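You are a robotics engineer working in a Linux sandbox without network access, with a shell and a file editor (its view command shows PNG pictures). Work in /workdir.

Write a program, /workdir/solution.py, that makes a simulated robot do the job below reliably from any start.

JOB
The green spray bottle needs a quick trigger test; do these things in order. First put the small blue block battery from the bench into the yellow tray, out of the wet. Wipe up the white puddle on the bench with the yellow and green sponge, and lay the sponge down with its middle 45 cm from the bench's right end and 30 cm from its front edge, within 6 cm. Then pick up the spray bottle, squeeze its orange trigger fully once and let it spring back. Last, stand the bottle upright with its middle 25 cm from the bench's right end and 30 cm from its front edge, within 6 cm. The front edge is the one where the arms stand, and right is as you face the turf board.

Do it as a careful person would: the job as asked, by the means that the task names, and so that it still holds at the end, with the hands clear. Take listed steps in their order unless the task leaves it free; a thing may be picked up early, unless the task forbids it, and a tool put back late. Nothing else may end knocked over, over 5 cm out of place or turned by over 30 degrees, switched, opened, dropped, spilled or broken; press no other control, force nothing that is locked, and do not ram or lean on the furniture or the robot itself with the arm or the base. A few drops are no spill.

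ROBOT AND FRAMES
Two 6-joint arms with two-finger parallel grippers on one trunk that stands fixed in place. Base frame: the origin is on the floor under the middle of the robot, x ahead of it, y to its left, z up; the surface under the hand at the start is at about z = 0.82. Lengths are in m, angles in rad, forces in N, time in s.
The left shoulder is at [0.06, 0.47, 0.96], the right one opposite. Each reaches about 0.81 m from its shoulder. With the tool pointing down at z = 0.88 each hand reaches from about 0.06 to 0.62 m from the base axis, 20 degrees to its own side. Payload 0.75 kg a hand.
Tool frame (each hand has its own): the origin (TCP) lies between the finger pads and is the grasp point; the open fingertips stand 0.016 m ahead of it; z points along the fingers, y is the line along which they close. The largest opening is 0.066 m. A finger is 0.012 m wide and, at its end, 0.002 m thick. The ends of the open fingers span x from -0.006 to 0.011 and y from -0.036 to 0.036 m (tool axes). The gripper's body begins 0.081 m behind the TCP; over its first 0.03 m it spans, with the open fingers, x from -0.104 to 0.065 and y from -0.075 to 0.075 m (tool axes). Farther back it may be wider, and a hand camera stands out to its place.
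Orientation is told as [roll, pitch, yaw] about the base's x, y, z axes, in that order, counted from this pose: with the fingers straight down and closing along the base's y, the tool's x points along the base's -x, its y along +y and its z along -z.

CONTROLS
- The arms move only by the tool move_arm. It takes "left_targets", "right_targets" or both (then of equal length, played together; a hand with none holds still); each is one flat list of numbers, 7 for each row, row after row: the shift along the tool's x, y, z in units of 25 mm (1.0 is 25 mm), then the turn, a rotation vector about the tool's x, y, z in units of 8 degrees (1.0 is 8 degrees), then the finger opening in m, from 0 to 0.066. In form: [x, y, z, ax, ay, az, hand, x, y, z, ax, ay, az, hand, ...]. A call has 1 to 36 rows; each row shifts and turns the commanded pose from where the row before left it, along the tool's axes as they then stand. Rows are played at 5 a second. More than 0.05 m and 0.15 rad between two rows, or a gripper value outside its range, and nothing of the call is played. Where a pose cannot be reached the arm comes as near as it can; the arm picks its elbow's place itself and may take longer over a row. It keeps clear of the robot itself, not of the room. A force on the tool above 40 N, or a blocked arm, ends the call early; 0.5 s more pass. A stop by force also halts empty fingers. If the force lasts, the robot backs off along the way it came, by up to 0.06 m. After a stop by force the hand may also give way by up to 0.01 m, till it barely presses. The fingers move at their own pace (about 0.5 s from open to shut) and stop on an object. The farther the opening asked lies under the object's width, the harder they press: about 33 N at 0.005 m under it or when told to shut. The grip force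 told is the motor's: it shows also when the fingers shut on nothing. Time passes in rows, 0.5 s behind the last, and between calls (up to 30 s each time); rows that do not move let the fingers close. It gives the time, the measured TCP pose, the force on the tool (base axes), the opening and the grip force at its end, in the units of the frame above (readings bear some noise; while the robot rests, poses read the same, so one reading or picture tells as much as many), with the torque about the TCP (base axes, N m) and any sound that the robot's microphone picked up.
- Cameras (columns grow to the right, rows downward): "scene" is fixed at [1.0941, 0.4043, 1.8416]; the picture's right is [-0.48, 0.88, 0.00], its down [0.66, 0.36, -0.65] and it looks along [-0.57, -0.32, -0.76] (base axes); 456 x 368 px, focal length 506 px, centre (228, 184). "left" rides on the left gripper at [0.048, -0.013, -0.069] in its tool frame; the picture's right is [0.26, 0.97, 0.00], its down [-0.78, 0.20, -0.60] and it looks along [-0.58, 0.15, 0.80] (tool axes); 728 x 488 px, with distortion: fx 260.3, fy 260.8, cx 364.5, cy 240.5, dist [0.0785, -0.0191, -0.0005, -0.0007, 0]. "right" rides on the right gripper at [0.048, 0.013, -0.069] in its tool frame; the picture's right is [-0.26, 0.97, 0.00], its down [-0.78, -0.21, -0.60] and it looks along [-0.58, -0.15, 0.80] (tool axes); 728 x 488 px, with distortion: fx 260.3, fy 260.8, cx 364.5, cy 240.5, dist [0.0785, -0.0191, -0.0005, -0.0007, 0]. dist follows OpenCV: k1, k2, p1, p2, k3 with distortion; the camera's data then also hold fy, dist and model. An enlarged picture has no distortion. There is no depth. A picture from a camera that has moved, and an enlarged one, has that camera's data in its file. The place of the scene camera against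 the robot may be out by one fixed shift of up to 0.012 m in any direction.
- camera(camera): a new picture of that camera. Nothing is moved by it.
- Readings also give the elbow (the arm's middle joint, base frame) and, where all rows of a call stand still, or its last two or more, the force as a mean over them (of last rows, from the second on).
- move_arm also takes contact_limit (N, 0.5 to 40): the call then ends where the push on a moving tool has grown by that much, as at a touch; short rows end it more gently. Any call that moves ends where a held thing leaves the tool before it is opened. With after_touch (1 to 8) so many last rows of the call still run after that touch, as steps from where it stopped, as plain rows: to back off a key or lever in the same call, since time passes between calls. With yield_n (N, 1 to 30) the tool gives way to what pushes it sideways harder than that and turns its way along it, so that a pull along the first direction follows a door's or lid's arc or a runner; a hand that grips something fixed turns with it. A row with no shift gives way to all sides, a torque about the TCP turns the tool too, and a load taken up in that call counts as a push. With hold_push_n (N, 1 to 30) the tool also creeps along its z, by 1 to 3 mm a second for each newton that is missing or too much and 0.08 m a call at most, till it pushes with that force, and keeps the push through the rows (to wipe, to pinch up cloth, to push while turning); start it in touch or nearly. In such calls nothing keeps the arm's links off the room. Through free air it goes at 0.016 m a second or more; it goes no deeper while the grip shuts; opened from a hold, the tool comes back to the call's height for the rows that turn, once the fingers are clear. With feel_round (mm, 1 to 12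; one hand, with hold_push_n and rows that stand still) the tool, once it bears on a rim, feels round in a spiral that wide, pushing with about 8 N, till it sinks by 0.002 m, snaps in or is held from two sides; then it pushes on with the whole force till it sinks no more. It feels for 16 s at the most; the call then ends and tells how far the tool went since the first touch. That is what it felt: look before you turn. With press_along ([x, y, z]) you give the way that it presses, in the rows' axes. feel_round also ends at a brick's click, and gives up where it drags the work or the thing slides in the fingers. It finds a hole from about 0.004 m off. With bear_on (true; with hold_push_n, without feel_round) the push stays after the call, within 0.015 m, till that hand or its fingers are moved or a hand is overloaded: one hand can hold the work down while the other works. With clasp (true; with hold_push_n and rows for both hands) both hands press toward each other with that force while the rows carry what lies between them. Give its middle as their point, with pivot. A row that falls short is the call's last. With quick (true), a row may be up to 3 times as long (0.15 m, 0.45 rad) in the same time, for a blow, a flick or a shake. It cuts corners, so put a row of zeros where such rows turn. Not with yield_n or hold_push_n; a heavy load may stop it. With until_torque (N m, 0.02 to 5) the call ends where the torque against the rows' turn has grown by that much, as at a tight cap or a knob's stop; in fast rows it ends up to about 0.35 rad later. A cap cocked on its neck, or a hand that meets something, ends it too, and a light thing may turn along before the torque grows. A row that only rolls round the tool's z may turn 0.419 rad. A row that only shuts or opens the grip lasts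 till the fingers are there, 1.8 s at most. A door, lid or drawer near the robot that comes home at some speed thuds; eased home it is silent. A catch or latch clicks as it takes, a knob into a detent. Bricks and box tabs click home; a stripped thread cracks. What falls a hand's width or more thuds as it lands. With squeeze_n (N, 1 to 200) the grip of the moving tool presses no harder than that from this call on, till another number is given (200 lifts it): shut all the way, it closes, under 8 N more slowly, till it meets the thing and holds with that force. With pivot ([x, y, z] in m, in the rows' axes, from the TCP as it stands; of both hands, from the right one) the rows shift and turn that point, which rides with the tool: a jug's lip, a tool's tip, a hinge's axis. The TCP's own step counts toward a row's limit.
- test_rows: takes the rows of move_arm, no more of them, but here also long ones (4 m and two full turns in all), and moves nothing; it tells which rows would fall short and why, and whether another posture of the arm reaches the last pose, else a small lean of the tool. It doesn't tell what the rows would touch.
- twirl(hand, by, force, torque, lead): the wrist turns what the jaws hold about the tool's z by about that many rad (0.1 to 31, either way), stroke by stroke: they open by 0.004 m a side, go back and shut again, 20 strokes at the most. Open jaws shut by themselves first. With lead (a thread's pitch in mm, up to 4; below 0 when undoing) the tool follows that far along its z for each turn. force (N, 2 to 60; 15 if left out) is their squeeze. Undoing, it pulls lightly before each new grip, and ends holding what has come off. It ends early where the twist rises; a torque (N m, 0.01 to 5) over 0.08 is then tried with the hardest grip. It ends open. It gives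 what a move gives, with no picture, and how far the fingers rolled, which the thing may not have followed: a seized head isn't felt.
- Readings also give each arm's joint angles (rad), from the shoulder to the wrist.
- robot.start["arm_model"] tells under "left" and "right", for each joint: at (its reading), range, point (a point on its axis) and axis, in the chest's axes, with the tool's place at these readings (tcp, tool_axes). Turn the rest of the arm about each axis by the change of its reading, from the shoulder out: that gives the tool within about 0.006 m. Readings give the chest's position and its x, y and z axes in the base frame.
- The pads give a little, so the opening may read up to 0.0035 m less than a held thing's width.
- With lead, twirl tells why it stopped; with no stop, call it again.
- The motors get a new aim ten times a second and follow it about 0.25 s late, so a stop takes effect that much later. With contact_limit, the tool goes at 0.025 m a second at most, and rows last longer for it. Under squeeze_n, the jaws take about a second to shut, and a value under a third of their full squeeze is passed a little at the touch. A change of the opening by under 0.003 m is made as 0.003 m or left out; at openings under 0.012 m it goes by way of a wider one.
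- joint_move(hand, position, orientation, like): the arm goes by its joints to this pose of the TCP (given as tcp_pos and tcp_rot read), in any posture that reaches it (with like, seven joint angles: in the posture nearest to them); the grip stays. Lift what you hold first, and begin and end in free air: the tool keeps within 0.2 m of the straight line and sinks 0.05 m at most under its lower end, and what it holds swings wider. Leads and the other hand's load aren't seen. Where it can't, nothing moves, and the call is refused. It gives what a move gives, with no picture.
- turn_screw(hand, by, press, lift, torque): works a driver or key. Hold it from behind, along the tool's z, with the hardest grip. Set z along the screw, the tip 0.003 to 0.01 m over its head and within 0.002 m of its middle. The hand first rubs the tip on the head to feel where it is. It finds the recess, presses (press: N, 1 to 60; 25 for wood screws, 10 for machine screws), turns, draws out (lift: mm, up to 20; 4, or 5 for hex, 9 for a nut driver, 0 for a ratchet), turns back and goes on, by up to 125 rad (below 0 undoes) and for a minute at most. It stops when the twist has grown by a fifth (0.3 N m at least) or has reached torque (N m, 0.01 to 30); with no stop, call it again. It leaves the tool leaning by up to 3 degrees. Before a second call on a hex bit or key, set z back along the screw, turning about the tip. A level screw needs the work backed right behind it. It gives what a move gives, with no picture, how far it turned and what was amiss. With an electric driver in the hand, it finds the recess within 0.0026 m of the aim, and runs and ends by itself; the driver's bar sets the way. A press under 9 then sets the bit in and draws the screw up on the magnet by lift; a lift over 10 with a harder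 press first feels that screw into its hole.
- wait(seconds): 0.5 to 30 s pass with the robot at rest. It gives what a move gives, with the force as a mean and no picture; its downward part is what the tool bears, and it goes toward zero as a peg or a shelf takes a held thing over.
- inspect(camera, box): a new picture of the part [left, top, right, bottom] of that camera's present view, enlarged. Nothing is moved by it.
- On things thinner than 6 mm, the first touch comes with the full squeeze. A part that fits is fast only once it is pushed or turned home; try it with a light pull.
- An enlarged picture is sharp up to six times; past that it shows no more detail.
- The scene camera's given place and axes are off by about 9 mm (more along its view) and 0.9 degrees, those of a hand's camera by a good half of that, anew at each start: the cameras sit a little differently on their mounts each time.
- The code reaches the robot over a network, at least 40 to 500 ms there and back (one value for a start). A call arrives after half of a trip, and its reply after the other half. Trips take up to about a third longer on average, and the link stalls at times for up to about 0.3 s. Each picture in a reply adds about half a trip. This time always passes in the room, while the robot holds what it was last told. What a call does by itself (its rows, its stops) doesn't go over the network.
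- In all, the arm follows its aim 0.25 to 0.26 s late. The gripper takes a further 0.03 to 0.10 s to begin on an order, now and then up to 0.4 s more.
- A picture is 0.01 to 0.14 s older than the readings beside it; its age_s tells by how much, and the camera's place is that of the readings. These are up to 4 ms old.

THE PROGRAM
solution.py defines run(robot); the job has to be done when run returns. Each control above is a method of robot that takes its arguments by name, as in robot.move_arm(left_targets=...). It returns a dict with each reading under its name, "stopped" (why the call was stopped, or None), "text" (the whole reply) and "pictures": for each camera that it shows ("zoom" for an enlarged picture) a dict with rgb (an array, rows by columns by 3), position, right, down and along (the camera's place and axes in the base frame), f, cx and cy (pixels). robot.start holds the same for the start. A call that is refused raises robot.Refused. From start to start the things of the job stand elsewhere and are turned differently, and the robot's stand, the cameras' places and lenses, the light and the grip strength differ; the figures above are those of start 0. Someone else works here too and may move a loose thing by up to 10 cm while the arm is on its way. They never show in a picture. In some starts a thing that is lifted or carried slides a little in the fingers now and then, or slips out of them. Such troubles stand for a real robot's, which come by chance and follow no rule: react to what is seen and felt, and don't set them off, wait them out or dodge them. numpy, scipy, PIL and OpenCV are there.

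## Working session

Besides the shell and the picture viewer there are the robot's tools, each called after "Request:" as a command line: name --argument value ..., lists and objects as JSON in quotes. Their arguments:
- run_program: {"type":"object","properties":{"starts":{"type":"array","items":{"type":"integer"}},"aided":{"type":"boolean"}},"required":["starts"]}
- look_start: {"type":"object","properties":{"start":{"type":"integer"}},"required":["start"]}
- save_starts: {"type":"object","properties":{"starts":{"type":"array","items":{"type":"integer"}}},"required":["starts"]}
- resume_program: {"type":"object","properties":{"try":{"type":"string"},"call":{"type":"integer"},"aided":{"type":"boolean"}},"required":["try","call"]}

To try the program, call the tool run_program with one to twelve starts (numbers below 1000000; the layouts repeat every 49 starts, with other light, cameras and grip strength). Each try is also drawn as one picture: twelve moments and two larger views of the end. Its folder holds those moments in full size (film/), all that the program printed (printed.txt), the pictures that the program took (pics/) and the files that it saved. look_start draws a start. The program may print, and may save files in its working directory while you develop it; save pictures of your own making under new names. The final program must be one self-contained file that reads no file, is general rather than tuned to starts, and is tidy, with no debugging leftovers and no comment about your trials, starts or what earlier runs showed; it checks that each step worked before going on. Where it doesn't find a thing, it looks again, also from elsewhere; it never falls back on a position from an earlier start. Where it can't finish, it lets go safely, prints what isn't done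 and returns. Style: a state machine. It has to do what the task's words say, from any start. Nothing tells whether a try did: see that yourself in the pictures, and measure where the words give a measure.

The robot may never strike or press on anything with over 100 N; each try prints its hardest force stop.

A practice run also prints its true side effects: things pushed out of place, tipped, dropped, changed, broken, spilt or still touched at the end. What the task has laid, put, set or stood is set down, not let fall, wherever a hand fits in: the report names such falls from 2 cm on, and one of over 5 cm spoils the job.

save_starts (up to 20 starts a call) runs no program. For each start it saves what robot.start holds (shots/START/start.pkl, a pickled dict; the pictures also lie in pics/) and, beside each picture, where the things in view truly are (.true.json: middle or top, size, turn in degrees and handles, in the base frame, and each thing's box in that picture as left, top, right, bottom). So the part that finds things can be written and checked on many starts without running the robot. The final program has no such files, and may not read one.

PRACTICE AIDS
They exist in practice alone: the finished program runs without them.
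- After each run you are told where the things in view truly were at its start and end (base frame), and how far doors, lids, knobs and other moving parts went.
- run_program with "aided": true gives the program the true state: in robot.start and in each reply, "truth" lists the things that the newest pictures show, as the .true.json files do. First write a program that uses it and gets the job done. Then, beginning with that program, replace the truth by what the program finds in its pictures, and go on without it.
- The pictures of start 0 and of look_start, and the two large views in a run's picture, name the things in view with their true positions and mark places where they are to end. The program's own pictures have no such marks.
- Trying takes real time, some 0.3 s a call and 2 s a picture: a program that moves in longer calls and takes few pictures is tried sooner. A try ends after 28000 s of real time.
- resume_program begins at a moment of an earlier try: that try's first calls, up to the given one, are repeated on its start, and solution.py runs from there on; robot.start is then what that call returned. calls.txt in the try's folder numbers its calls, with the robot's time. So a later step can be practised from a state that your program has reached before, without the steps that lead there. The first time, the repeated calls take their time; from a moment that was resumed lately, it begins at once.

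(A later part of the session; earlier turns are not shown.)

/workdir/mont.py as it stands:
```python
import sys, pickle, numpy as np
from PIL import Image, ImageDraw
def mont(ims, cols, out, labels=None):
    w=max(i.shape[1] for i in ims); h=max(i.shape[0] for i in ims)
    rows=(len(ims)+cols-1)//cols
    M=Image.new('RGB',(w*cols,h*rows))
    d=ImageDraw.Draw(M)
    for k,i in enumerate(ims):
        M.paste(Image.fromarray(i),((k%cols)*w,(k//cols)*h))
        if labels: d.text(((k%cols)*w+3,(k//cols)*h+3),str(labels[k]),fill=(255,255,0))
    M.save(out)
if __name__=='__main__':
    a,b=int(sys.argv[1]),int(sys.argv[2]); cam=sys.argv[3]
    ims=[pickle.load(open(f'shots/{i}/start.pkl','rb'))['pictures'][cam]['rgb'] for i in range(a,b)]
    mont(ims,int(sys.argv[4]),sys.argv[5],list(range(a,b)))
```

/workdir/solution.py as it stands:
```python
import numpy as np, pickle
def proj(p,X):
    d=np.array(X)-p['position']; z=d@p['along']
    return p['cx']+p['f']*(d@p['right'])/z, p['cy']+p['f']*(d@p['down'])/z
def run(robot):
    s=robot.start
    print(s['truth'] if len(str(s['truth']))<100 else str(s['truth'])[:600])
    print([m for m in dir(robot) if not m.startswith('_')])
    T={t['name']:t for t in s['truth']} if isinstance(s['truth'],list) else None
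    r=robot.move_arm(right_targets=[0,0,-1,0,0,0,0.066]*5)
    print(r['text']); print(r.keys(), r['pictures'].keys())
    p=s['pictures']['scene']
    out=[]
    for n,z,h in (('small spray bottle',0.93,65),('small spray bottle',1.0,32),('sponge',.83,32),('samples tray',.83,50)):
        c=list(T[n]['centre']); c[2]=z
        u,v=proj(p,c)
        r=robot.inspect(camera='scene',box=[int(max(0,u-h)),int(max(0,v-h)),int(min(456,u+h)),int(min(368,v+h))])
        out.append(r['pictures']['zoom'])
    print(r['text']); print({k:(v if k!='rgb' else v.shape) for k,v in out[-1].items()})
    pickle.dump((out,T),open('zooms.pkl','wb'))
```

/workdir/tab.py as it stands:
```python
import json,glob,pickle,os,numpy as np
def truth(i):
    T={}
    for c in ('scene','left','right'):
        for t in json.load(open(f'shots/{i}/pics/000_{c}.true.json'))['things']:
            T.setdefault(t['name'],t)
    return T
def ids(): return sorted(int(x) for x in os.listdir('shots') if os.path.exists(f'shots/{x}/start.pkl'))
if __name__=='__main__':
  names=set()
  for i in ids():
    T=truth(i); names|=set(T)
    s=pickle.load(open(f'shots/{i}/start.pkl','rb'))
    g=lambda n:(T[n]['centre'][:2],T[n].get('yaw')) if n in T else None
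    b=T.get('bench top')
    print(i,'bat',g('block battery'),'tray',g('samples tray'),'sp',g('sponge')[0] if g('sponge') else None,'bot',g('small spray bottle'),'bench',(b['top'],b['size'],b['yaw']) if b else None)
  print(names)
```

Request:
run_program --starts '[32,41]' --aided true

```text
start 32: the program ran to its end; ended at 2 s after 5 calls; force stops 0; side effects: sponge was laid on the spill, not wiped over it; picture: runs/004_start32/film.png
truly, at the start (base frame, m): block battery middle [0.634, 0.074, 0.828], turned -23.0 degrees; samples tray middle [0.51, 0.339, 0.84], turned -2.0 degrees; sponge middle [0.281, 0.115, 0.836]; bench top top [0.615, 0.37, 0.82], turned -90.0 degrees; small spray bottle trigger middle [0.441, -0.26, 1.0], turned to -0.0 degrees (shut 0.0, open 20.0); small spray bottle middle [0.453, -0.232, 0.932], turned 67.0 degrees; barbed elbow middle [0.471, 0.317, 0.831], turned -2.0 degrees; barbed tee middle [0.537, 0.315, 0.831], turned -2.0 degrees; barbed joiner middle [0.481, 0.372, 0.831], turned 6.0 degrees; barbed end stop middle [0.55, 0.367, 0.831], turned -12.0 degrees; pipe offcut middle [0.403, 0.45, 0.828], turned -90.0 degrees; catch cup middle [0.718, 0.14, 0.868], turned -90.0 degrees; sprinkler cap with the green nozzle middle [0.733, 0.035, 0.911], turned -90.0 degrees; sprinkler cap with the brown nozzle middle [0.728, -0.035, 0.946], turned -90.0 degrees; sprinkler riser with the green nozzle middle [0.733, 0.035, 0.882], slid to -0.0 (shut 0.0, open 0.045)
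truly, at the end (base frame, m): block battery middle [0.634, 0.074, 0.828], turned -23.0 degrees; samples tray middle [0.51, 0.339, 0.84], turned -2.0 degrees; sponge middle [0.281, 0.115, 0.836]; bench top top [0.615, 0.37, 0.82], turned -90.0 degrees; small spray bottle trigger middle [0.441, -0.26, 1.0], turned to -0.0 degrees (shut 0.0, open 20.0); small spray bottle middle [0.453, -0.232, 0.932], turned 67.0 degrees; barbed elbow middle [0.471, 0.317, 0.831], turned -2.0 degrees; barbed tee middle [0.537, 0.315, 0.831], turned -2.0 degrees; barbed joiner middle [0.481, 0.372, 0.831], turned 6.0 degrees; barbed end stop middle [0.55, 0.367, 0.831], turned -12.0 degrees; pipe offcut middle [0.403, 0.45, 0.828], turned -90.0 degrees; catch cup middle [0.718, 0.14, 0.868], turned -90.0 degrees; sprinkler cap with the green nozzle middle [0.733, 0.035, 0.911], turned -90.0 degrees; sprinkler cap with the brown nozzle middle [0.728, -0.035, 0.946], turned -90.0 degrees; sprinkler riser with the green nozzle middle [0.733, 0.035, 0.882], slid to -0.0 (shut 0.0, open 0.045)
truly, parts that move: small spray bottle trigger turns from 0 (shut) to 20 (open) degrees: -0 at the start, -0 to -0 on the way, -0 at the end; sprinkler riser with the green nozzle slides from 0 (shut) to 45 (open) mm: -0 at the start, -0 to -0 on the way, -0 at the end
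[{'name': 'block battery', 'centre': [0.634, 0.074, 0.828], 'size': [0.026, 0.048, 0.017], 'yaw': -23.0, 'tilt': 0, 'foot_top_z': [0.82, 0.837]}, {'name': 'samples tray', 'centre': [0.51, 0.339, 0.84], 'size': [0.15, 0.12, 0.04], 'yaw': -2.0, 'tilt': 0, 'foot_top_z': [0.82, 0.86]}, {'name': 'sponge', 'centre': [0.281, 0.115, 0.836], 'corners': [[0.329, 0.091, 0.823], [0.322, 0.15, 0.823], [0.233, 0.139, 0.837], [0.24, 0.08, 0.823]], 'top_z': 0.852}, {'name': 'bench top', 'top': [0.615, 0.37, 0.82], 'size': [1.48, 0.25], 'yaw': -90.0}, {'name': 'small spray bottle trigger', 'centre': [0.441, -0
['Refused', 'start']
time: 1.4
left_tcp_pos: [0.3325, 0.1217, 1.046]
left_tcp_rot: [0.007, 0.01, 0.0]
left_ft_force: [-6.0, 7.4, -6.6]
left_ft_torque: [-0.2, -0.28, 0.0]
left_grip_width: 0.066
left_gripper_force: 0.1
left_joint angles: [0.906, 0.298, 0.0, 1.216, 0.003, 1.639, 0.904]
left_elbow: [0.1501, 0.3558, 1.229]
right_tcp_pos: [0.3098, -0.1712, 1.2043]
right_tcp_rot: [-0.002, -0.002, 0.002]
right_ft_force: [-13.3, -14.4, -18.5]
right_ft_torque: [0.3, -0.29, 0.04]
right_grip_width: 0.066
right_gripper_force: 0.1
right_joint angles: [0.876, 0.304, 0.0, 0.641, -0.002, 2.199, 0.871]
right_elbow: [0.154, -0.3571, 1.2281]
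right hand out of reach, approached as far as the arm can: row 4 (row 4: joint 5 at its end (1 is at the shoulder); short by 0.013 m and 0.0 rad)
right joints allow a turn about the tool's z of: [2.094, -3.84]
chest position: [-0.0001, 0.0001, 0.96]
chest axes: [[1.0, 0.0, 0.0], [0.0, 1.0, 0.0], [0.0, 0.0, 1.0]]
dict_keys(['stopped', 'text', 'time', 'left_tcp_pos', 'left_tcp_rot', 'left_ft_force', 'left_ft_torque', 'left_grip_width', 'left_gripper_force', 'left_joint angles', 'left_elbow', 'right_tcp_pos', 'right_tcp_rot', 'right_ft_force', 'right_ft_torque', 'right_grip_width', 'right_gripper_force', 'right_joint angles', 'right_elbow', 'right hand out of reach, approached as far as the arm can', "right joints allow a turn about the tool's z of", 'chest position', 'chest axes', 'truth', 'pictures']) dict_keys([])
3.68 times; it has an f, cx and cy of its own
{'position': array([ 0.8638, -0.3941,  1.4782]), 'right': array([0.6512, 0.7589, 0.    ]), 'down': array([ 0.4608, -0.3954, -0.7946]), 'along': array([-0.603 ,  0.5174, -0.6072]), 'f': 1630.5, 'cx': -309.3, 'cy': 84.6, 'age_s': 0.104, 'rgb': (368, 456, 3)}

start 41: the program ran to its end; ended at 3 s after 5 calls; force stops 0; side effects: sponge was laid on the spill, not wiped over it; picture: runs/004_start41/film.png
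truly, at the start (base frame, m): block battery middle [0.543, -0.026, 0.828], turned -167.0 degrees; samples tray middle [0.62, 0.257, 0.84], turned -73.0 degrees; sponge middle [0.467, 0.235, 0.836]; bench top top [0.665, 0.37, 0.82], turned -90.0 degrees; small spray bottle trigger middle [0.41, -0.098, 1.0], turned to -0.0 degrees (shut 0.0, open 20.0); small spray bottle middle [0.415, -0.129, 0.932], turned -81.0 degrees; barbed tee middle [0.607, 0.223, 0.831], turned -73.0 degrees; barbed elbow middle [0.587, 0.286, 0.831], turned -73.0 degrees
truly, at the end (base frame, m): block battery middle [0.543, -0.026, 0.828], turned -167.0 degrees; samples tray middle [0.62, 0.257, 0.84], turned -73.0 degrees; sponge middle [0.467, 0.235, 0.836]; bench top top [0.665, 0.37, 0.82], turned -90.0 degrees; small spray bottle trigger middle [0.41, -0.098, 1.0], turned to -0.0 degrees (shut 0.0, open 20.0); small spray bottle middle [0.415, -0.129, 0.932], turned -81.0 degrees; barbed tee middle [0.607, 0.223, 0.831], turned -73.0 degrees; barbed elbow middle [0.587, 0.286, 0.831], turned -73.0 degrees
truly, parts that move: small spray bottle trigger turns from 0 (shut) to 20 (open) degrees: -0 at the start, -0 to -0 on the way, -0 at the end
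[{'name': 'block battery', 'centre': [0.543, -0.026, 0.828], 'size': [0.026, 0.048, 0.017], 'yaw': -167.0, 'tilt': 0, 'foot_top_z': [0.82, 0.837]}, {'name': 'samples tray', 'centre': [0.62, 0.257, 0.84], 'size': [0.15, 0.12, 0.04], 'yaw': -73.0, 'tilt': 0, 'foot_top_z': [0.82, 0.86]}, {'name': 'sponge', 'centre': [0.467, 0.235, 0.836], 'corners': [[0.514, 0.209, 0.849], [0.509, 0.269, 0.823], [0.42, 0.261, 0.823], [0.425, 0.201, 0.837]], 'top_z': 0.852}, {'name': 'bench top', 'top': [0.665, 0.37, 0.82], 'size': [1.48, 0.25], 'yaw': -90.0}, {'name': 'small spray bottle trigger', 'centre': [0.41
['Refused', 'start']
time: 1.6
left_tcp_pos: [0.2718, 0.1031, 1.077]
left_tcp_rot: [0.01, 0.005, 0.0]
left_ft_force: [-1.2, 2.1, -1.9]
left_ft_torque: [-0.1, -0.2, 0.07]
left_grip_width: 0.066
left_gripper_force: 0.2
left_joint angles: [1.047, 0.237, 0.0, 1.203, 0.0, 1.714, 1.045]
left_elbow: [0.1241, 0.3589, 1.2381]
right_tcp_pos: [0.333, -0.1218, 1.1675]
right_tcp_rot: [0.01, -0.007, 0.002]
right_ft_force: [-17.1, -22.8, -29.4]
right_ft_torque: [2.45, -1.83, 0.06]
right_grip_width: 0.066
right_gripper_force: 0.1
right_joint angles: [0.906, 0.482, 0.0, 0.49, 0.002, 2.155, 0.902]
right_elbow: [0.1789, -0.319, 1.198]
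right hand out of reach, approached as far as the arm can: row 5 (row 5: joint 5 at its end (1 is at the shoulder); short by 0.004 m and 0.0 rad)
right joints allow a turn about the tool's z of: [2.094, -3.84]
chest position: [0.0001, -0.0001, 0.96]
chest axes: [[1.0, 0.0, 0.0], [0.0, 1.0, 0.0], [0.0, 0.0, 1.0]]
dict_keys(['stopped', 'text', 'time', 'left_tcp_pos', 'left_tcp_rot', 'left_ft_force', 'left_ft_torque', 'left_grip_width', 'left_gripper_force', 'left_joint angles', 'left_elbow', 'right_tcp_pos', 'right_tcp_rot', 'right_ft_force', 'right_ft_torque', 'right_grip_width', 'right_gripper_force', 'right_joint angles', 'right_elbow', 'right hand out of reach, approached as far as the arm can', "right joints allow a turn about the tool's z of", 'chest position', 'chest axes', 'truth', 'pictures']) dict_keys([])
3.68 times; it has an f, cx and cy of its own
{'position': array([1.037 , 0.0199, 1.5176]), 'right': array([0.0788, 0.9969, 0.    ]), 'down': array([ 0.7031, -0.0556, -0.7089]), 'along': array([-0.7067,  0.0558, -0.7053]), 'f': 1804.4, 'cx': -232.0, 'cy': -224.5, 'age_s': 0.072, 'rgb': (368, 456, 3)}
```

```bash
cd /workdir; ls runs/004_start32 runs/004_start32/pics; cat runs/004_start32/calls.txt; python3 -c "
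from mont import *
ims=[]
for s in (32,41):
    o,T=pickle.load(open(f'runs/004_start{s}/zooms.pkl','rb'))
    ims+=[p['rgb'] for p in o]
print([i.shape for i in ims])
mont(ims,4,'v/z.png')"
```

```text
runs/004_start32:
calls.txt
film
film.png
pics
printed.txt
solution.py
zooms.pkl

runs/004_start32/pics:
000_left.json
000_left.png
000_right.json
000_right.png
000_scene.json
000_scene.png
002_zoom.json
002_zoom.png
003_zoom.json
003_zoom.png
004_zoom.json
004_zoom.png
005_zoom.json
005_zoom.png
1 1.4 s move_arm
2 1.5 s inspect
3 1.7 s inspect
4 1.9 s inspect
5 2.1 s inspect
[(368, 456, 3), (368, 456, 3), (368, 456, 3), (368, 456, 3), (368, 456, 3), (368, 456, 3), (368, 456, 3), (368, 456, 3)]
```

View /workdir/v/z.png

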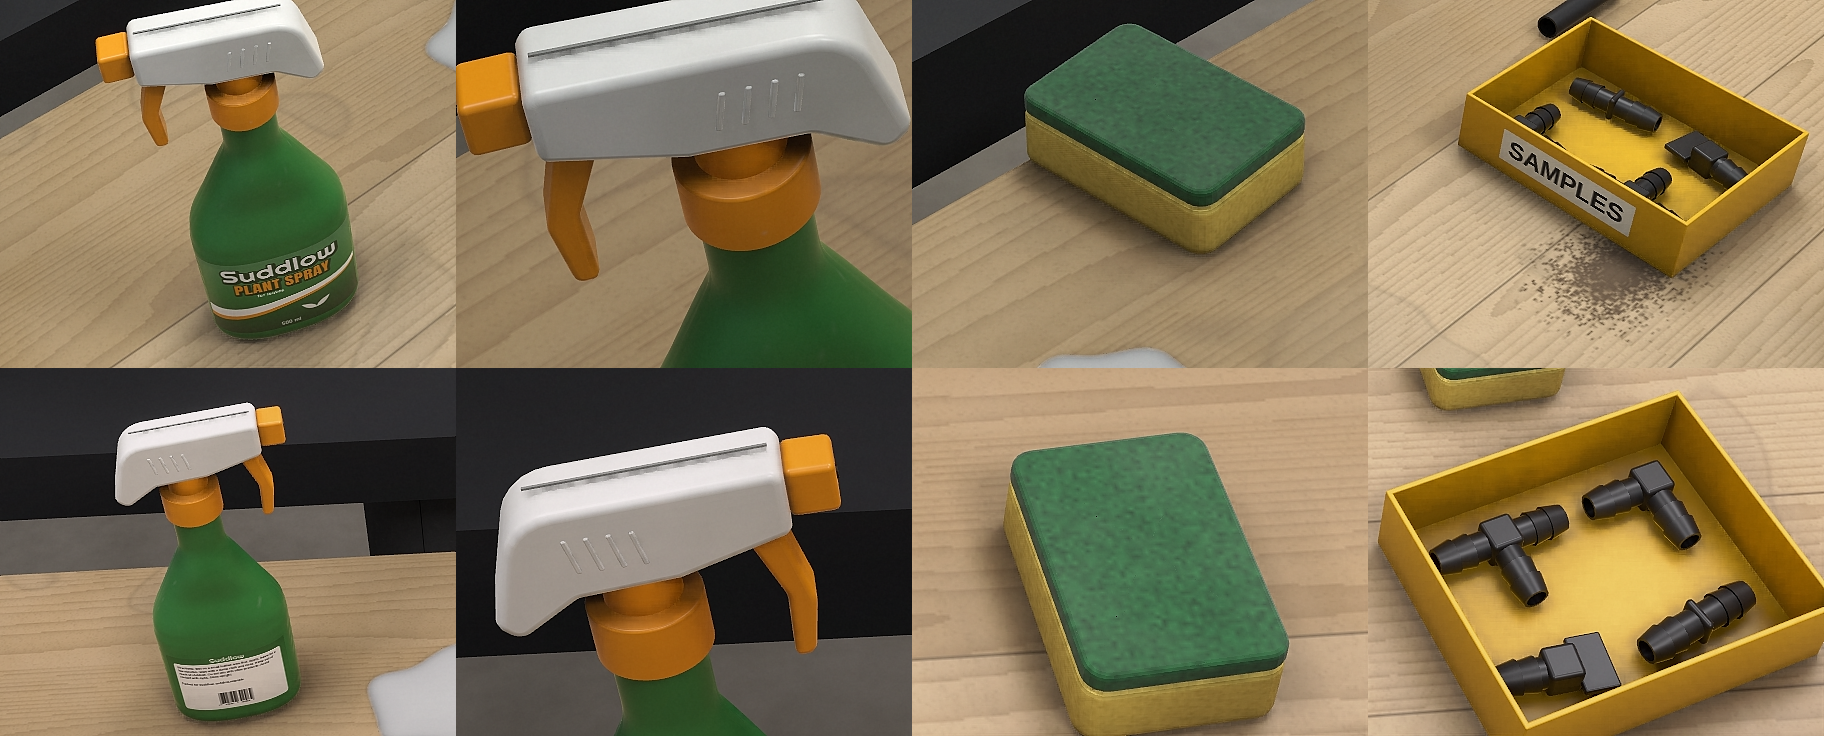

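```bash
cd /workdir; cat > t2.py <<'E'
from mont import *
import cv2
ims=[]
for s in (32,41):
    o,T=pickle.load(open(f'runs/004_start{s}/zooms.pkl','rb'))
    b=T['small spray bottle']; a=np.radians(b['yaw']); u=np.array([np.cos(a),np.sin(a),0])
    p=o[0]
    k=4000
    xs=np.arange(-0.09,0.09,1/k); zs=np.arange(1.075,0.79,-1/k)
    X=np.array([*b['centre'][:2],0])+xs[None,:,None]*u+zs[:,None,None]*np.array([0,0,1.])
    d=X-p['position']; z=d@p['along']
    mu=(p['cx']+p['f']*(d@p['right'])/z).astype('f4'); mv=(p['cy']+p['f']*(d@p['down'])/z).astype('f4')
    im=cv2.remap(p['rgb'],mu,mv,cv2.INTER_CUBIC).copy()
    for x in np.arange(-0.09,0.09,.01):
        c=int(round((x+.09)*k)); im[::3,c]=(255,255,0) if abs(x)>1e-6 else (255,0,0)
    for z in np.arange(.8,1.075,.01):
        c=int(round((1.075-z)*k)); im[c,::3]=(255,255,0); cv2.putText(im,f'{z:.2f}',(0,c),0,.45,(255,0,0),1)
    ims.append(im)
mont(ims,2,'v/z.png')
E
python3 t2.py
```

```text
(no output)
```

View /workdir/v/z.png

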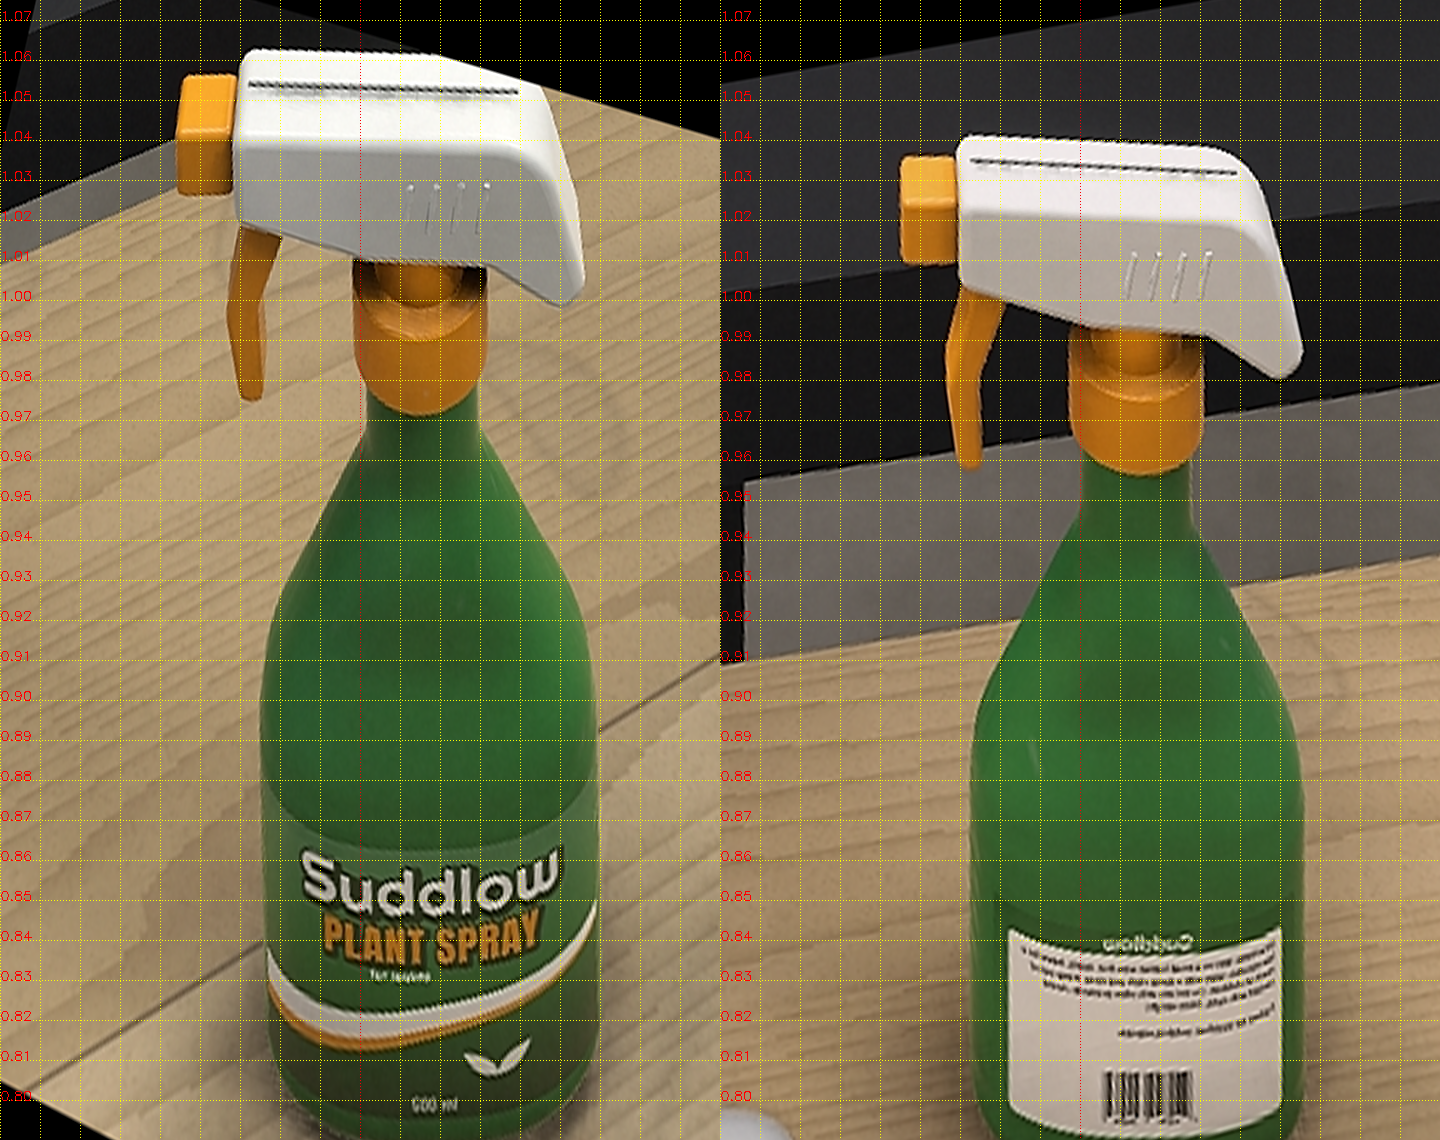

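```bash
cd /workdir; cat > lib0.py <<'E'
import numpy as np, pickle
from scipy.spatial.transform import Rotation as Rot
DOWN=np.diag([-1.,1.,-1.])
def rv(v): return Rot.from_rotvec(v).as_matrix()
def logR(R): return Rot.from_matrix(R).as_rotvec()
def pose(r,h): return np.array(r[h+'_tcp_pos'],float), Rot.from_euler('xyz',r[h+'_tcp_rot']).as_matrix()@DOWN
def proj(p,X):
    d=np.array(X)-p['position']; z=d@p['along']
    return p['cx']+p['f']*(d@p['right'])/z, p['cy']+p['f']*(d@p['down'])/z
def toolR(az,tilt,roll=0):
    return rv([0,0,az])@rv([0,-tilt,0])@DOWN@rv([0,0,roll])
class H:
    def __init__(s,robot,h):
        s.r=robot; s.h=h; s.p,s.R=pose(robot.start,h); s.g=0.066; s.last=robot.start
    def rows(s,p,R,step=0.03,turn=0.12,g=None):
        if g is not None: s.g=g
        w=logR(s.R.T@R); n=max(1,int(np.ceil(max(np.linalg.norm(p-s.p)/step,np.linalg.norm(w)/turn))))
        out=[]; d=(p-s.p)/n
        for k in range(n):
            out.append([*(s.R.T@d/0.025),*(w/n/np.radians(8)),s.g]); s.R=s.R@rv(w/n); s.p=s.p+d
        return out
    def play(s,rows,**kw):
        for i in range(0,len(rows),36):
            s.last=s.r.move_arm(**{s.h+'_targets':[float(x) for r in rows[i:i+36] for x in r]},**kw)
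        return s.last
    def go(s,p,R=None,step=0.03,g=None,tag='',**kw):
        r=s.play(s.rows(np.array(p,float),s.R if R is None else R,step,g=g),**kw); s.show(tag); return r
    def show(s,tag=''):
        r=s.last; p,R=pose(r,s.h)
        print(tag,s.h,'t',r['time'],'cmd',s.p.round(4),'err mm',((p-s.p)*1000).round(1),'deg',np.degrees(logR(R@s.R.T)).round(1),'F',r[s.h+'_ft_force'],'w',r[s.h+'_grip_width'],r[s.h+'_gripper_force'],r['stopped'] or '',[l for l in r['text'].split('\n') if 'reach' in l or 'sound' in l.lower()] or '')
E
cat > body.py <<'E'
def run(robot):
    s=robot.start
    L=H(robot,'left'); Rr=H(robot,'right')
    Rr.go([0.2,-0.4,1.12],toolR(0,0))
    L.go([0.42,0.2,1.0],toolR(0,0))
    for k in range(3): L.go(L.p,tag='zero')
    for k in range(5): L.go(L.p+[0.001,0,0],tag='+x1')
    for k in range(6): L.go(L.p+[-0.001,0,0],tag='-x1')
    for k in range(4): L.go(L.p+[0,0.002,0],tag='+y2')
    for k in range(4): L.go(L.p+[0,0,-0.002],tag='-z2')
    for k in range(5): L.go(L.p+[0,0,0.002],tag='+z2')
    out=[]
    p=s['pictures']['scene']
    c=p['position']-np.array([0.45,0.05,1.08]); c/=np.linalg.norm(c)
    side=np.cross([0,0,1],c); side/=np.linalg.norm(side); up=np.cross(c,side)
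    for R in (np.column_stack([-c,np.cross(-up,-c),-up]),np.column_stack([np.cross(-c,-up),-c,-up])):
        if R[:,1]@np.array([0,1,0])<0 and abs(R[:,1]@c)<.5: R=R@rv([0,0,np.pi])
        L.go([0.45,0.1,1.0],R,tag='show')
        P,RR=pose(L.last,'left')
        u,v=proj(p,P-0.09*RR[:,2]); h=85
        r=robot.inspect(camera='scene',box=[int(max(0,u-h)),int(max(0,v-h)),int(min(456,u+h)),int(min(368,v+h))])
        out.append((r['pictures']['zoom'],P,RR))
    pickle.dump(out,open('zooms.pkl','wb'))
E
cat lib0.py body.py > solution.py
```

```text
(no output)
```

Request:
run_program --starts '[41]'

```text
start 41: the program ran to its end; ended at 32 s after 33 calls; force stops 0; side effects: sponge was laid on the spill, not wiped over it; picture: runs/005_start41/film.png
truly, at the start (base frame, m): block battery middle [0.543, -0.026, 0.828], turned -167.0 degrees; samples tray middle [0.62, 0.257, 0.84], turned -73.0 degrees; sponge middle [0.467, 0.235, 0.836]; bench top top [0.665, 0.37, 0.82], turned -90.0 degrees; small spray bottle trigger middle [0.41, -0.098, 1.0], turned to -0.0 degrees (shut 0.0, open 20.0); small spray bottle middle [0.415, -0.129, 0.932], turned -81.0 degrees; barbed tee middle [0.607, 0.223, 0.831], turned -73.0 degrees; barbed elbow middle [0.587, 0.286, 0.831], turned -73.0 degrees
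truly, at the end (base frame, m): block battery middle [0.543, -0.026, 0.828], turned -167.0 degrees; samples tray middle [0.62, 0.257, 0.84], turned -73.0 degrees; sponge middle [0.467, 0.235, 0.836]; bench top top [0.665, 0.37, 0.82], turned -90.0 degrees; small spray bottle trigger middle [0.41, -0.098, 1.0], turned to -0.0 degrees (shut 0.0, open 20.0); small spray bottle middle [0.415, -0.129, 0.932], turned -81.0 degrees; barbed tee middle [0.607, 0.223, 0.831], turned -73.0 degrees; barbed elbow middle [0.587, 0.286, 0.831], turned -73.0 degrees; barbed end stop middle [0.66, 0.228, 0.831], turned -83.0 degrees; barbed joiner middle [0.642, 0.295, 0.831], turned -65.0 degrees; catch cup middle [0.783, 0.14, 0.868], turned -90.0 degrees; sprinkler cap with the green nozzle middle [0.798, 0.035, 0.911], turned -90.0 degrees; sprinkler cap with the brown nozzle middle [0.793, -0.035, 0.946], turned -90.0 degrees; sprinkler riser with the green nozzle middle [0.798, 0.035, 0.882], slid to -0.0 (shut 0.0, open 0.045); sprinkler riser with the brown nozzle middle [0.793, -0.035, 0.9], slid to -0.0 (shut 0.0, open 0.08); short pop-up sprinkler middle [0.798, 0.035, 0.862], turned -90.0 degrees
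truly, parts that move: small spray bottle trigger turns from 0 (shut) to 20 (open) degrees: -0 at the start, -0 to -0 on the way, -0 at the end; sprinkler riser with the green nozzle slides from 0 (shut) to 45 (open) mm: -0 at the start, -0 to -0 on the way, -0 at the end; sprinkler riser with the brown nozzle slides from 0 (shut) to 80 (open) mm: -0 at the start, -0 to -0 on the way, -0 at the end
6 -0.1  0.3] F [-16.5, 9.9, -6.4] w 0.066 0.0  
-x1 left t 12.0 cmd [0.424 0.2   1.   ] err mm [-1.   0.7  2.5] deg [-0.6 -0.1  0.3] F [-14.1, 10.9, -5.8] w 0.066 0.1  
-x1 left t 12.8 cmd [0.423 0.2   1.   ] err mm [0.1 0.7 2.5] deg [-0.6 -0.1  0.3] F [0.5, 0.5, 2.8] w 0.066 0.0  
-x1 left t 13.6 cmd [0.422 0.2   1.   ] err mm [1.  0.7 2.3] deg [-0.6 -0.1  0.3] F [3.3, -1.5, 3.9] w 0.066 0.2  
-x1 left t 14.4 cmd [0.421 0.2   1.   ] err mm [1.3 1.2 1.3] deg [-0.4  0.1  0.3] F [8.4, -4.1, 5.1] w 0.066 0.0  
-x1 left t 15.3 cmd [0.42 0.2  1.  ] err mm [2.1 1.2 1. ] deg [-0.4  0.1  0.3] F [6.9, -4.1, 4.9] w 0.066 0.1  
-x1 left t 16.1 cmd [0.419 0.2   1.   ] err mm [ 1.7  0.9 -0.7] deg [-0.3  0.3  0.3] F [9.4, -5.6, 5.8] w 0.066 0.0  
+y2 left t 16.9 cmd [0.419 0.202 1.   ] err mm [ 1.  -0.3 -3. ] deg [-0.1  0.5  0.3] F [10.4, -6.5, 5.0] w 0.066 0.0  
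+y2 left t 17.7 cmd [0.419 0.204 1.   ] err mm [ 0.4 -1.3 -4. ] deg [-0.   0.7  0.3] F [10.5, -9.6, 4.6] w 0.066 0.1  
+y2 left t 18.5 cmd [0.419 0.206 1.   ] err mm [ 0.5 -1.3 -6.3] deg [0.2 0.9 0.3] F [13.9, -10.4, 4.3] w 0.066 0.0  
+y2 left t 19.3 cmd [0.419 0.208 1.   ] err mm [ 0.5 -1.6 -8.2] deg [0.3 1.1 0.3] F [13.9, -10.6, 3.5] w 0.066 0.1  
-z2 left t 20.1 cmd [0.419 0.208 0.998] err mm [ 0.1 -1.4 -7.1] deg [0.3 1.1 0.3] F [14.8, -11.5, 3.4] w 0.066 0.0  
-z2 left t 20.9 cmd [0.419 0.208 0.996] err mm [ 0.4 -1.1 -7.1] deg [0.3 1.1 0.3] F [14.2, -11.1, 3.6] w 0.066 0.0  
-z2 left t 21.8 cmd [0.419 0.208 0.994] err mm [ 0.7 -1.2 -5.5] deg [0.2 1.  0.3] F [12.1, -9.7, 4.0] w 0.066 0.1  
-z2 left t 22.6 cmd [0.419 0.208 0.992] err mm [ 0.3 -1.  -5.9] deg [0.2 0.9 0.3] F [13.5, -9.7, 3.5] w 0.066 0.0  
+z2 left t 23.4 cmd [0.419 0.208 0.994] err mm [ 0.3 -0.9 -7.9] deg [0.2 0.9 0.3] F [0.8, -2.0, -3.3] w 0.066 0.2  
+z2 left t 24.2 cmd [0.419 0.208 0.996] err mm [-0.2 -0.5 -9.4] deg [0.3 1.2 0.3] F [-2.2, 1.3, -7.3] w 0.066 0.0  
+z2 left t 25.0 cmd [0.419 0.208 0.998] err mm [ -0.6  -0.2 -11.1] deg [0.4 1.3 0.3] F [-1.4, -0.3, -6.7] w 0.066 0.0  
+z2 left t 25.9 cmd [0.419 0.208 1.   ] err mm [ -0.9   0.1 -11.5] deg [0.5 1.4 0.3] F [-3.4, 1.2, -7.4] w 0.066 0.1  
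+z2 left t 26.6 cmd [0.419 0.208 1.002] err mm [ -0.6  -0.1 -11. ] deg [0.5 1.4 0.3] F [-3.4, 1.2, -7.9] w 0.066 0.1  
show left t 28.4 cmd [0.45 0.1  1.  ] err mm [-0.8  2.4  6.7] deg [-0.8  0.5  0.5] F [-1.6, 3.3, 3.1] w 0.066 0.1  
show left t 32.0 cmd [0.45 0.1  1.  ] err mm [0.1 0.6 5.3] deg [-0.3 -0.  -0.1] F [0.8, -1.2, 4.0] w 0.066 0.1
```

```bash
cd /workdir; head -12 runs/005_start41/printed.txt; cat > t3.py <<'E'
from mont import *
from lib0 import *
import cv2
o=pickle.load(open('runs/005_start41/zooms.pkl','rb'))
ims=[]
for k,(p,P,R) in enumerate(o):
    ax=R[:,1] if k==0 else R[:,0]
    K=3000
    xs=np.arange(-0.13,0.13,1/K); zs=np.arange(-0.26,0.04,1/K)
    X=P+xs[None,:,None]*ax+zs[:,None,None]*R[:,2]
    d=X-p['position']; z=d@p['along']
    mu=(p['cx']+p['f']*(d@p['right'])/z).astype('f4'); mv=(p['cy']+p['f']*(d@p['down'])/z).astype('f4')
    im=cv2.remap(p['rgb'],mu,mv,cv2.INTER_CUBIC)
    im=(255*(im/255.)**.55).astype('u1')
    for x in np.arange(-0.12,0.13,.02):
        c=int(round((x+.13)*K)); im[::3,c]=(255,255,0) if abs(x)>1e-6 else (255,0,0); cv2.putText(im,f'{x:.2f}',(c,12),0,.4,(255,0,0),1)
    for z in np.arange(-.24,.04,.02):
        c=int(round((z+.26)*K)); im[c,::3]=(255,255,0); cv2.putText(im,f'{z:.2f}',(0,c),0,.45,(255,0,0),1)
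    ims.append(im)
mont(ims,2,'v/z.png')
E
python3 t3.py
```

```text
 right t 2.8 cmd [ 0.2  -0.4   1.12] err mm [1.3 0.9 0.4] deg [ 0.5 -0.3 -0.1] F [6.5, 3.7, 6.0] w 0.066 0.1  
 left t 4.8 cmd [0.42 0.2  1.  ] err mm [-1.7 -1.2  6.2] deg [-0.7 -0.4  0.3] F [-1.5, 0.2, 4.8] w 0.066 0.1  
zero left t 5.6 cmd [0.42 0.2  1.  ] err mm [-0.7 -0.6  5.7] deg [-0.8 -0.4  0.3] F [0.4, -0.9, 5.8] w 0.066 0.1  
zero left t 6.4 cmd [0.42 0.2  1.  ] err mm [-0.7 -0.6  5.5] deg [-0.8 -0.4  0.3] F [1.0, -1.3, 5.8] w 0.066 0.0  
zero left t 7.2 cmd [0.42 0.2  1.  ] err mm [-0.7 -0.5  5.2] deg [-0.7 -0.4  0.3] F [-1.0, -0.3, 5.1] w 0.066 0.1  
+x1 left t 8.0 cmd [0.421 0.2   1.   ] err mm [-1.7 -0.4  4.1] deg [-0.7 -0.3  0.3] F [-10.1, 5.2, -1.9] w 0.066 0.0  
+x1 left t 8.8 cmd [0.422 0.2   1.   ] err mm [-1.8  0.1  2.7] deg [-0.6 -0.1  0.3] F [-14.3, 9.7, -5.8] w 0.066 0.2  
+x1 left t 9.6 cmd [0.423 0.2   1.   ] err mm [-2.4  0.5  2.6] deg [-0.5 -0.1  0.3] F [-14.0, 8.4, -5.0] w 0.066 0.1  
+x1 left t 10.4 cmd [0.424 0.2   1.   ] err mm [-1.6  0.2  2.5] deg [-0.6 -0.1  0.3] F [-14.9, 10.3, -6.3] w 0.066 0.0  
+x1 left t 11.2 cmd [0.425 0.2   1.   ] err mm [-2.1  0.7  2.2] deg [-0.6 -0.1  0.3] F [-16.5, 9.9, -6.4] w 0.066 0.0  
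-x1 left t 12.0 cmd [0.424 0.2   1.   ] err mm [-1.   0.7  2.5] deg [-0.6 -0.1  0.3] F [-14.1, 10.9, -5.8] w 0.066 0.1  
-x1 left t 12.8 cmd [0.423 0.2   1.   ] err mm [0.1 0.7 2.5] deg [-0.6 -0.1  0.3] F [0.5, 0.5, 2.8] w 0.066 0.0  
```

View /workdir/v/z.png

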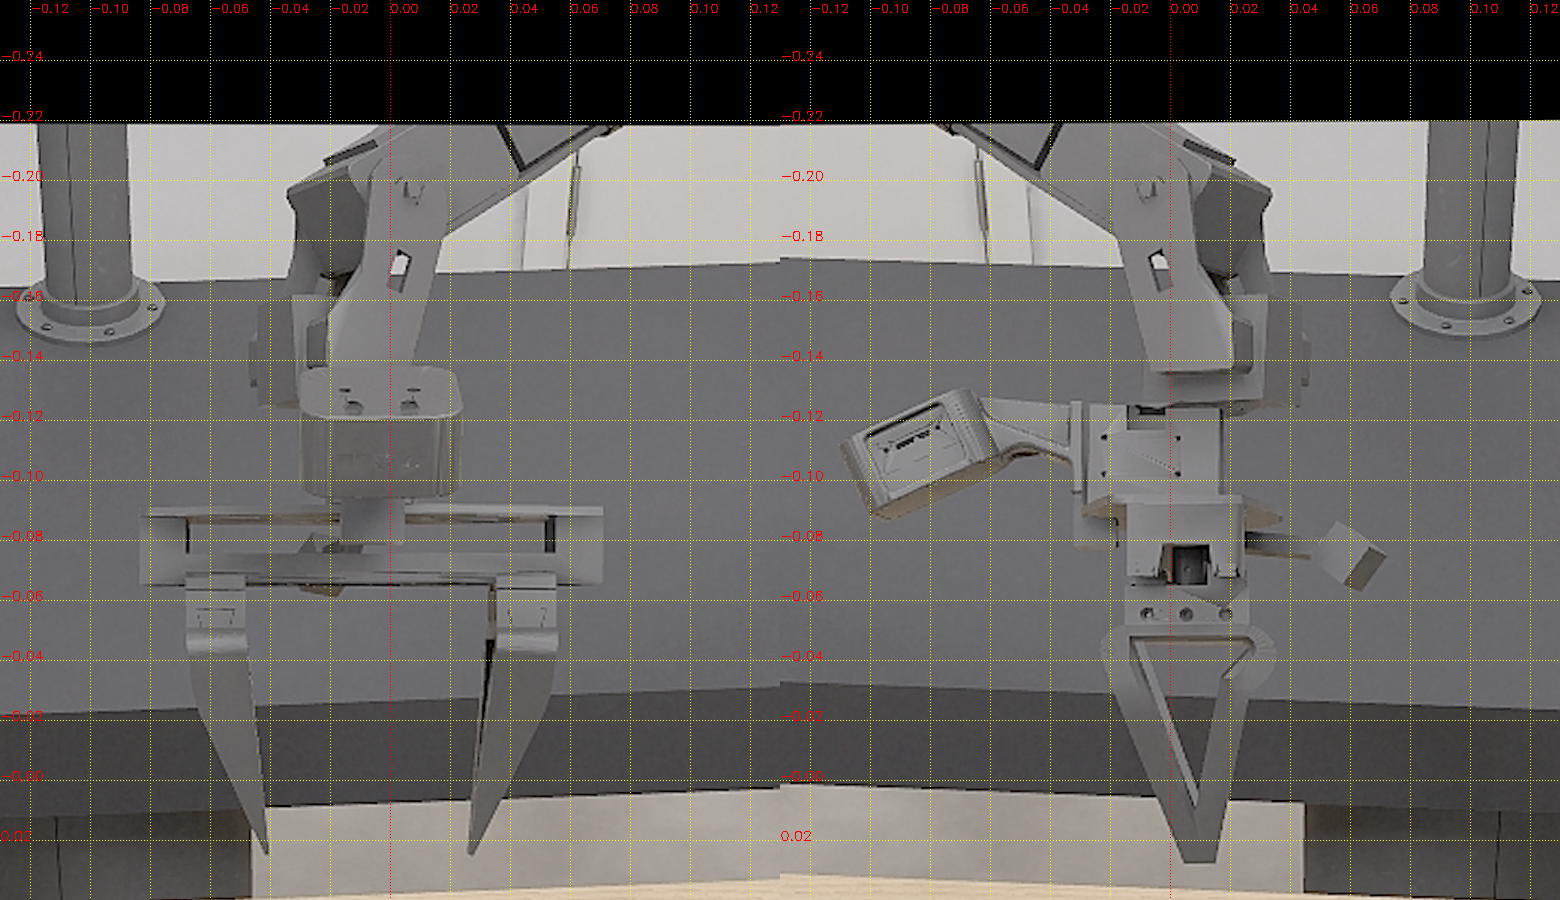

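```bash
cd /workdir; cat > t4.py <<'E'
from mont import *
from tab import ids
import cv2
ims=[]
for c in ('left','right'):
    A=[]
    for i in ids():
        p=pickle.load(open(f'shots/{i}/start.pkl','rb'))['pictures'][c]
        im=p['rgb']; A.append(im.max(2)<50)
        if i%6==0: print(i,c,p['f'],p['fy'],p['cx'],p['cy'],p['dist'])
    ims.append(np.repeat((np.mean(A,0)*255).astype('u1')[...,None],3,2))
for i,c in ((9,'left'),(21,'right')):
    im=pickle.load(open(f'shots/{i}/start.pkl','rb'))['pictures'][c]['rgb']
    ims.append((255*(im/255.)**.5).astype('u1'))
mont(ims,2,'v/z.png')
for c in ('left','right','scene'):
    W=[]
    for i in ids():
        im=pickle.load(open(f'shots/{i}/start.pkl','rb'))['pictures'][c]['rgb'].astype(float)
        r,g,b=im[...,0],im[...,1],im[...,2]
        m=(r>90)&(r>g)&(g>b*1.08)&(b>.4*r)
        W.append([i,*np.median(im[m],0),(im.min(2)>250).mean()])
    W=np.array(W); print(c,W[:,1:].min(0),W[:,1:].max(0),'g/r',(W[:,2]/W[:,1]).min().round(2),(W[:,2]/W[:,1]).max().round(2),'b/r',(W[:,3]/W[:,1]).min().round(2),(W[:,3]/W[:,1]).max().round(2))
E
python3 t4.py
```

```text
0 left 260.3 260.8 364.5 240.5 [ 0.0785 -0.0191 -0.0005 -0.0007  0.    ]
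6 left 260.3 260.8 364.5 240.5 [ 0.0785 -0.0191 -0.0005 -0.0007  0.    ]
12 left 260.3 260.8 364.5 240.5 [ 0.0785 -0.0191 -0.0005 -0.0007  0.    ]
18 left 260.3 260.8 364.5 240.5 [ 0.0785 -0.0191 -0.0005 -0.0007  0.    ]
24 left 260.3 260.8 364.5 240.5 [ 0.0785 -0.0191 -0.0005 -0.0007  0.    ]
36 left 260.3 260.8 364.5 240.5 [ 0.0785 -0.0191 -0.0005 -0.0007  0.    ]
42 left 260.3 260.8 364.5 240.5 [ 0.0785 -0.0191 -0.0005 -0.0007  0.    ]
48 left 260.3 260.8 364.5 240.5 [ 0.0785 -0.0191 -0.0005 -0.0007  0.    ]
0 right 260.3 260.8 364.5 240.5 [ 0.0785 -0.0191 -0.0005 -0.0007  0.    ]
6 right 260.3 260.8 364.5 240.5 [ 0.0785 -0.0191 -0.0005 -0.0007  0.    ]
12 right 260.3 260.8 364.5 240.5 [ 0.0785 -0.0191 -0.0005 -0.0007  0.    ]
18 right 260.3 260.8 364.5 240.5 [ 0.0785 -0.0191 -0.0005 -0.0007  0.    ]
24 right 260.3 260.8 364.5 240.5 [ 0.0785 -0.0191 -0.0005 -0.0007  0.    ]
36 right 260.3 260.8 364.5 240.5 [ 0.0785 -0.0191 -0.0005 -0.0007  0.    ]
42 right 260.3 260.8 364.5 240.5 [ 0.0785 -0.0191 -0.0005 -0.0007  0.    ]
48 right 260.3 260.8 364.5 240.5 [ 0.0785 -0.0191 -0.0005 -0.0007  0.    ]
left [157. 129.  95.   0.] [2.26000000e+02 2.07000000e+02 1.76000000e+02 6.44028103e-03] g/r 0.81 0.98 b/r 0.6 0.83
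right [156. 141. 115.   0.] [2.38000000e+02 2.04000000e+02 1.67000000e+02 3.10670375e-02] g/r 0.85 0.94 b/r 0.65 0.8
scene [144. 128.  99.   0.] [229.         199.         158.           0.54127336] g/r 0.82 0.95 b/r 0.63 0.81
```

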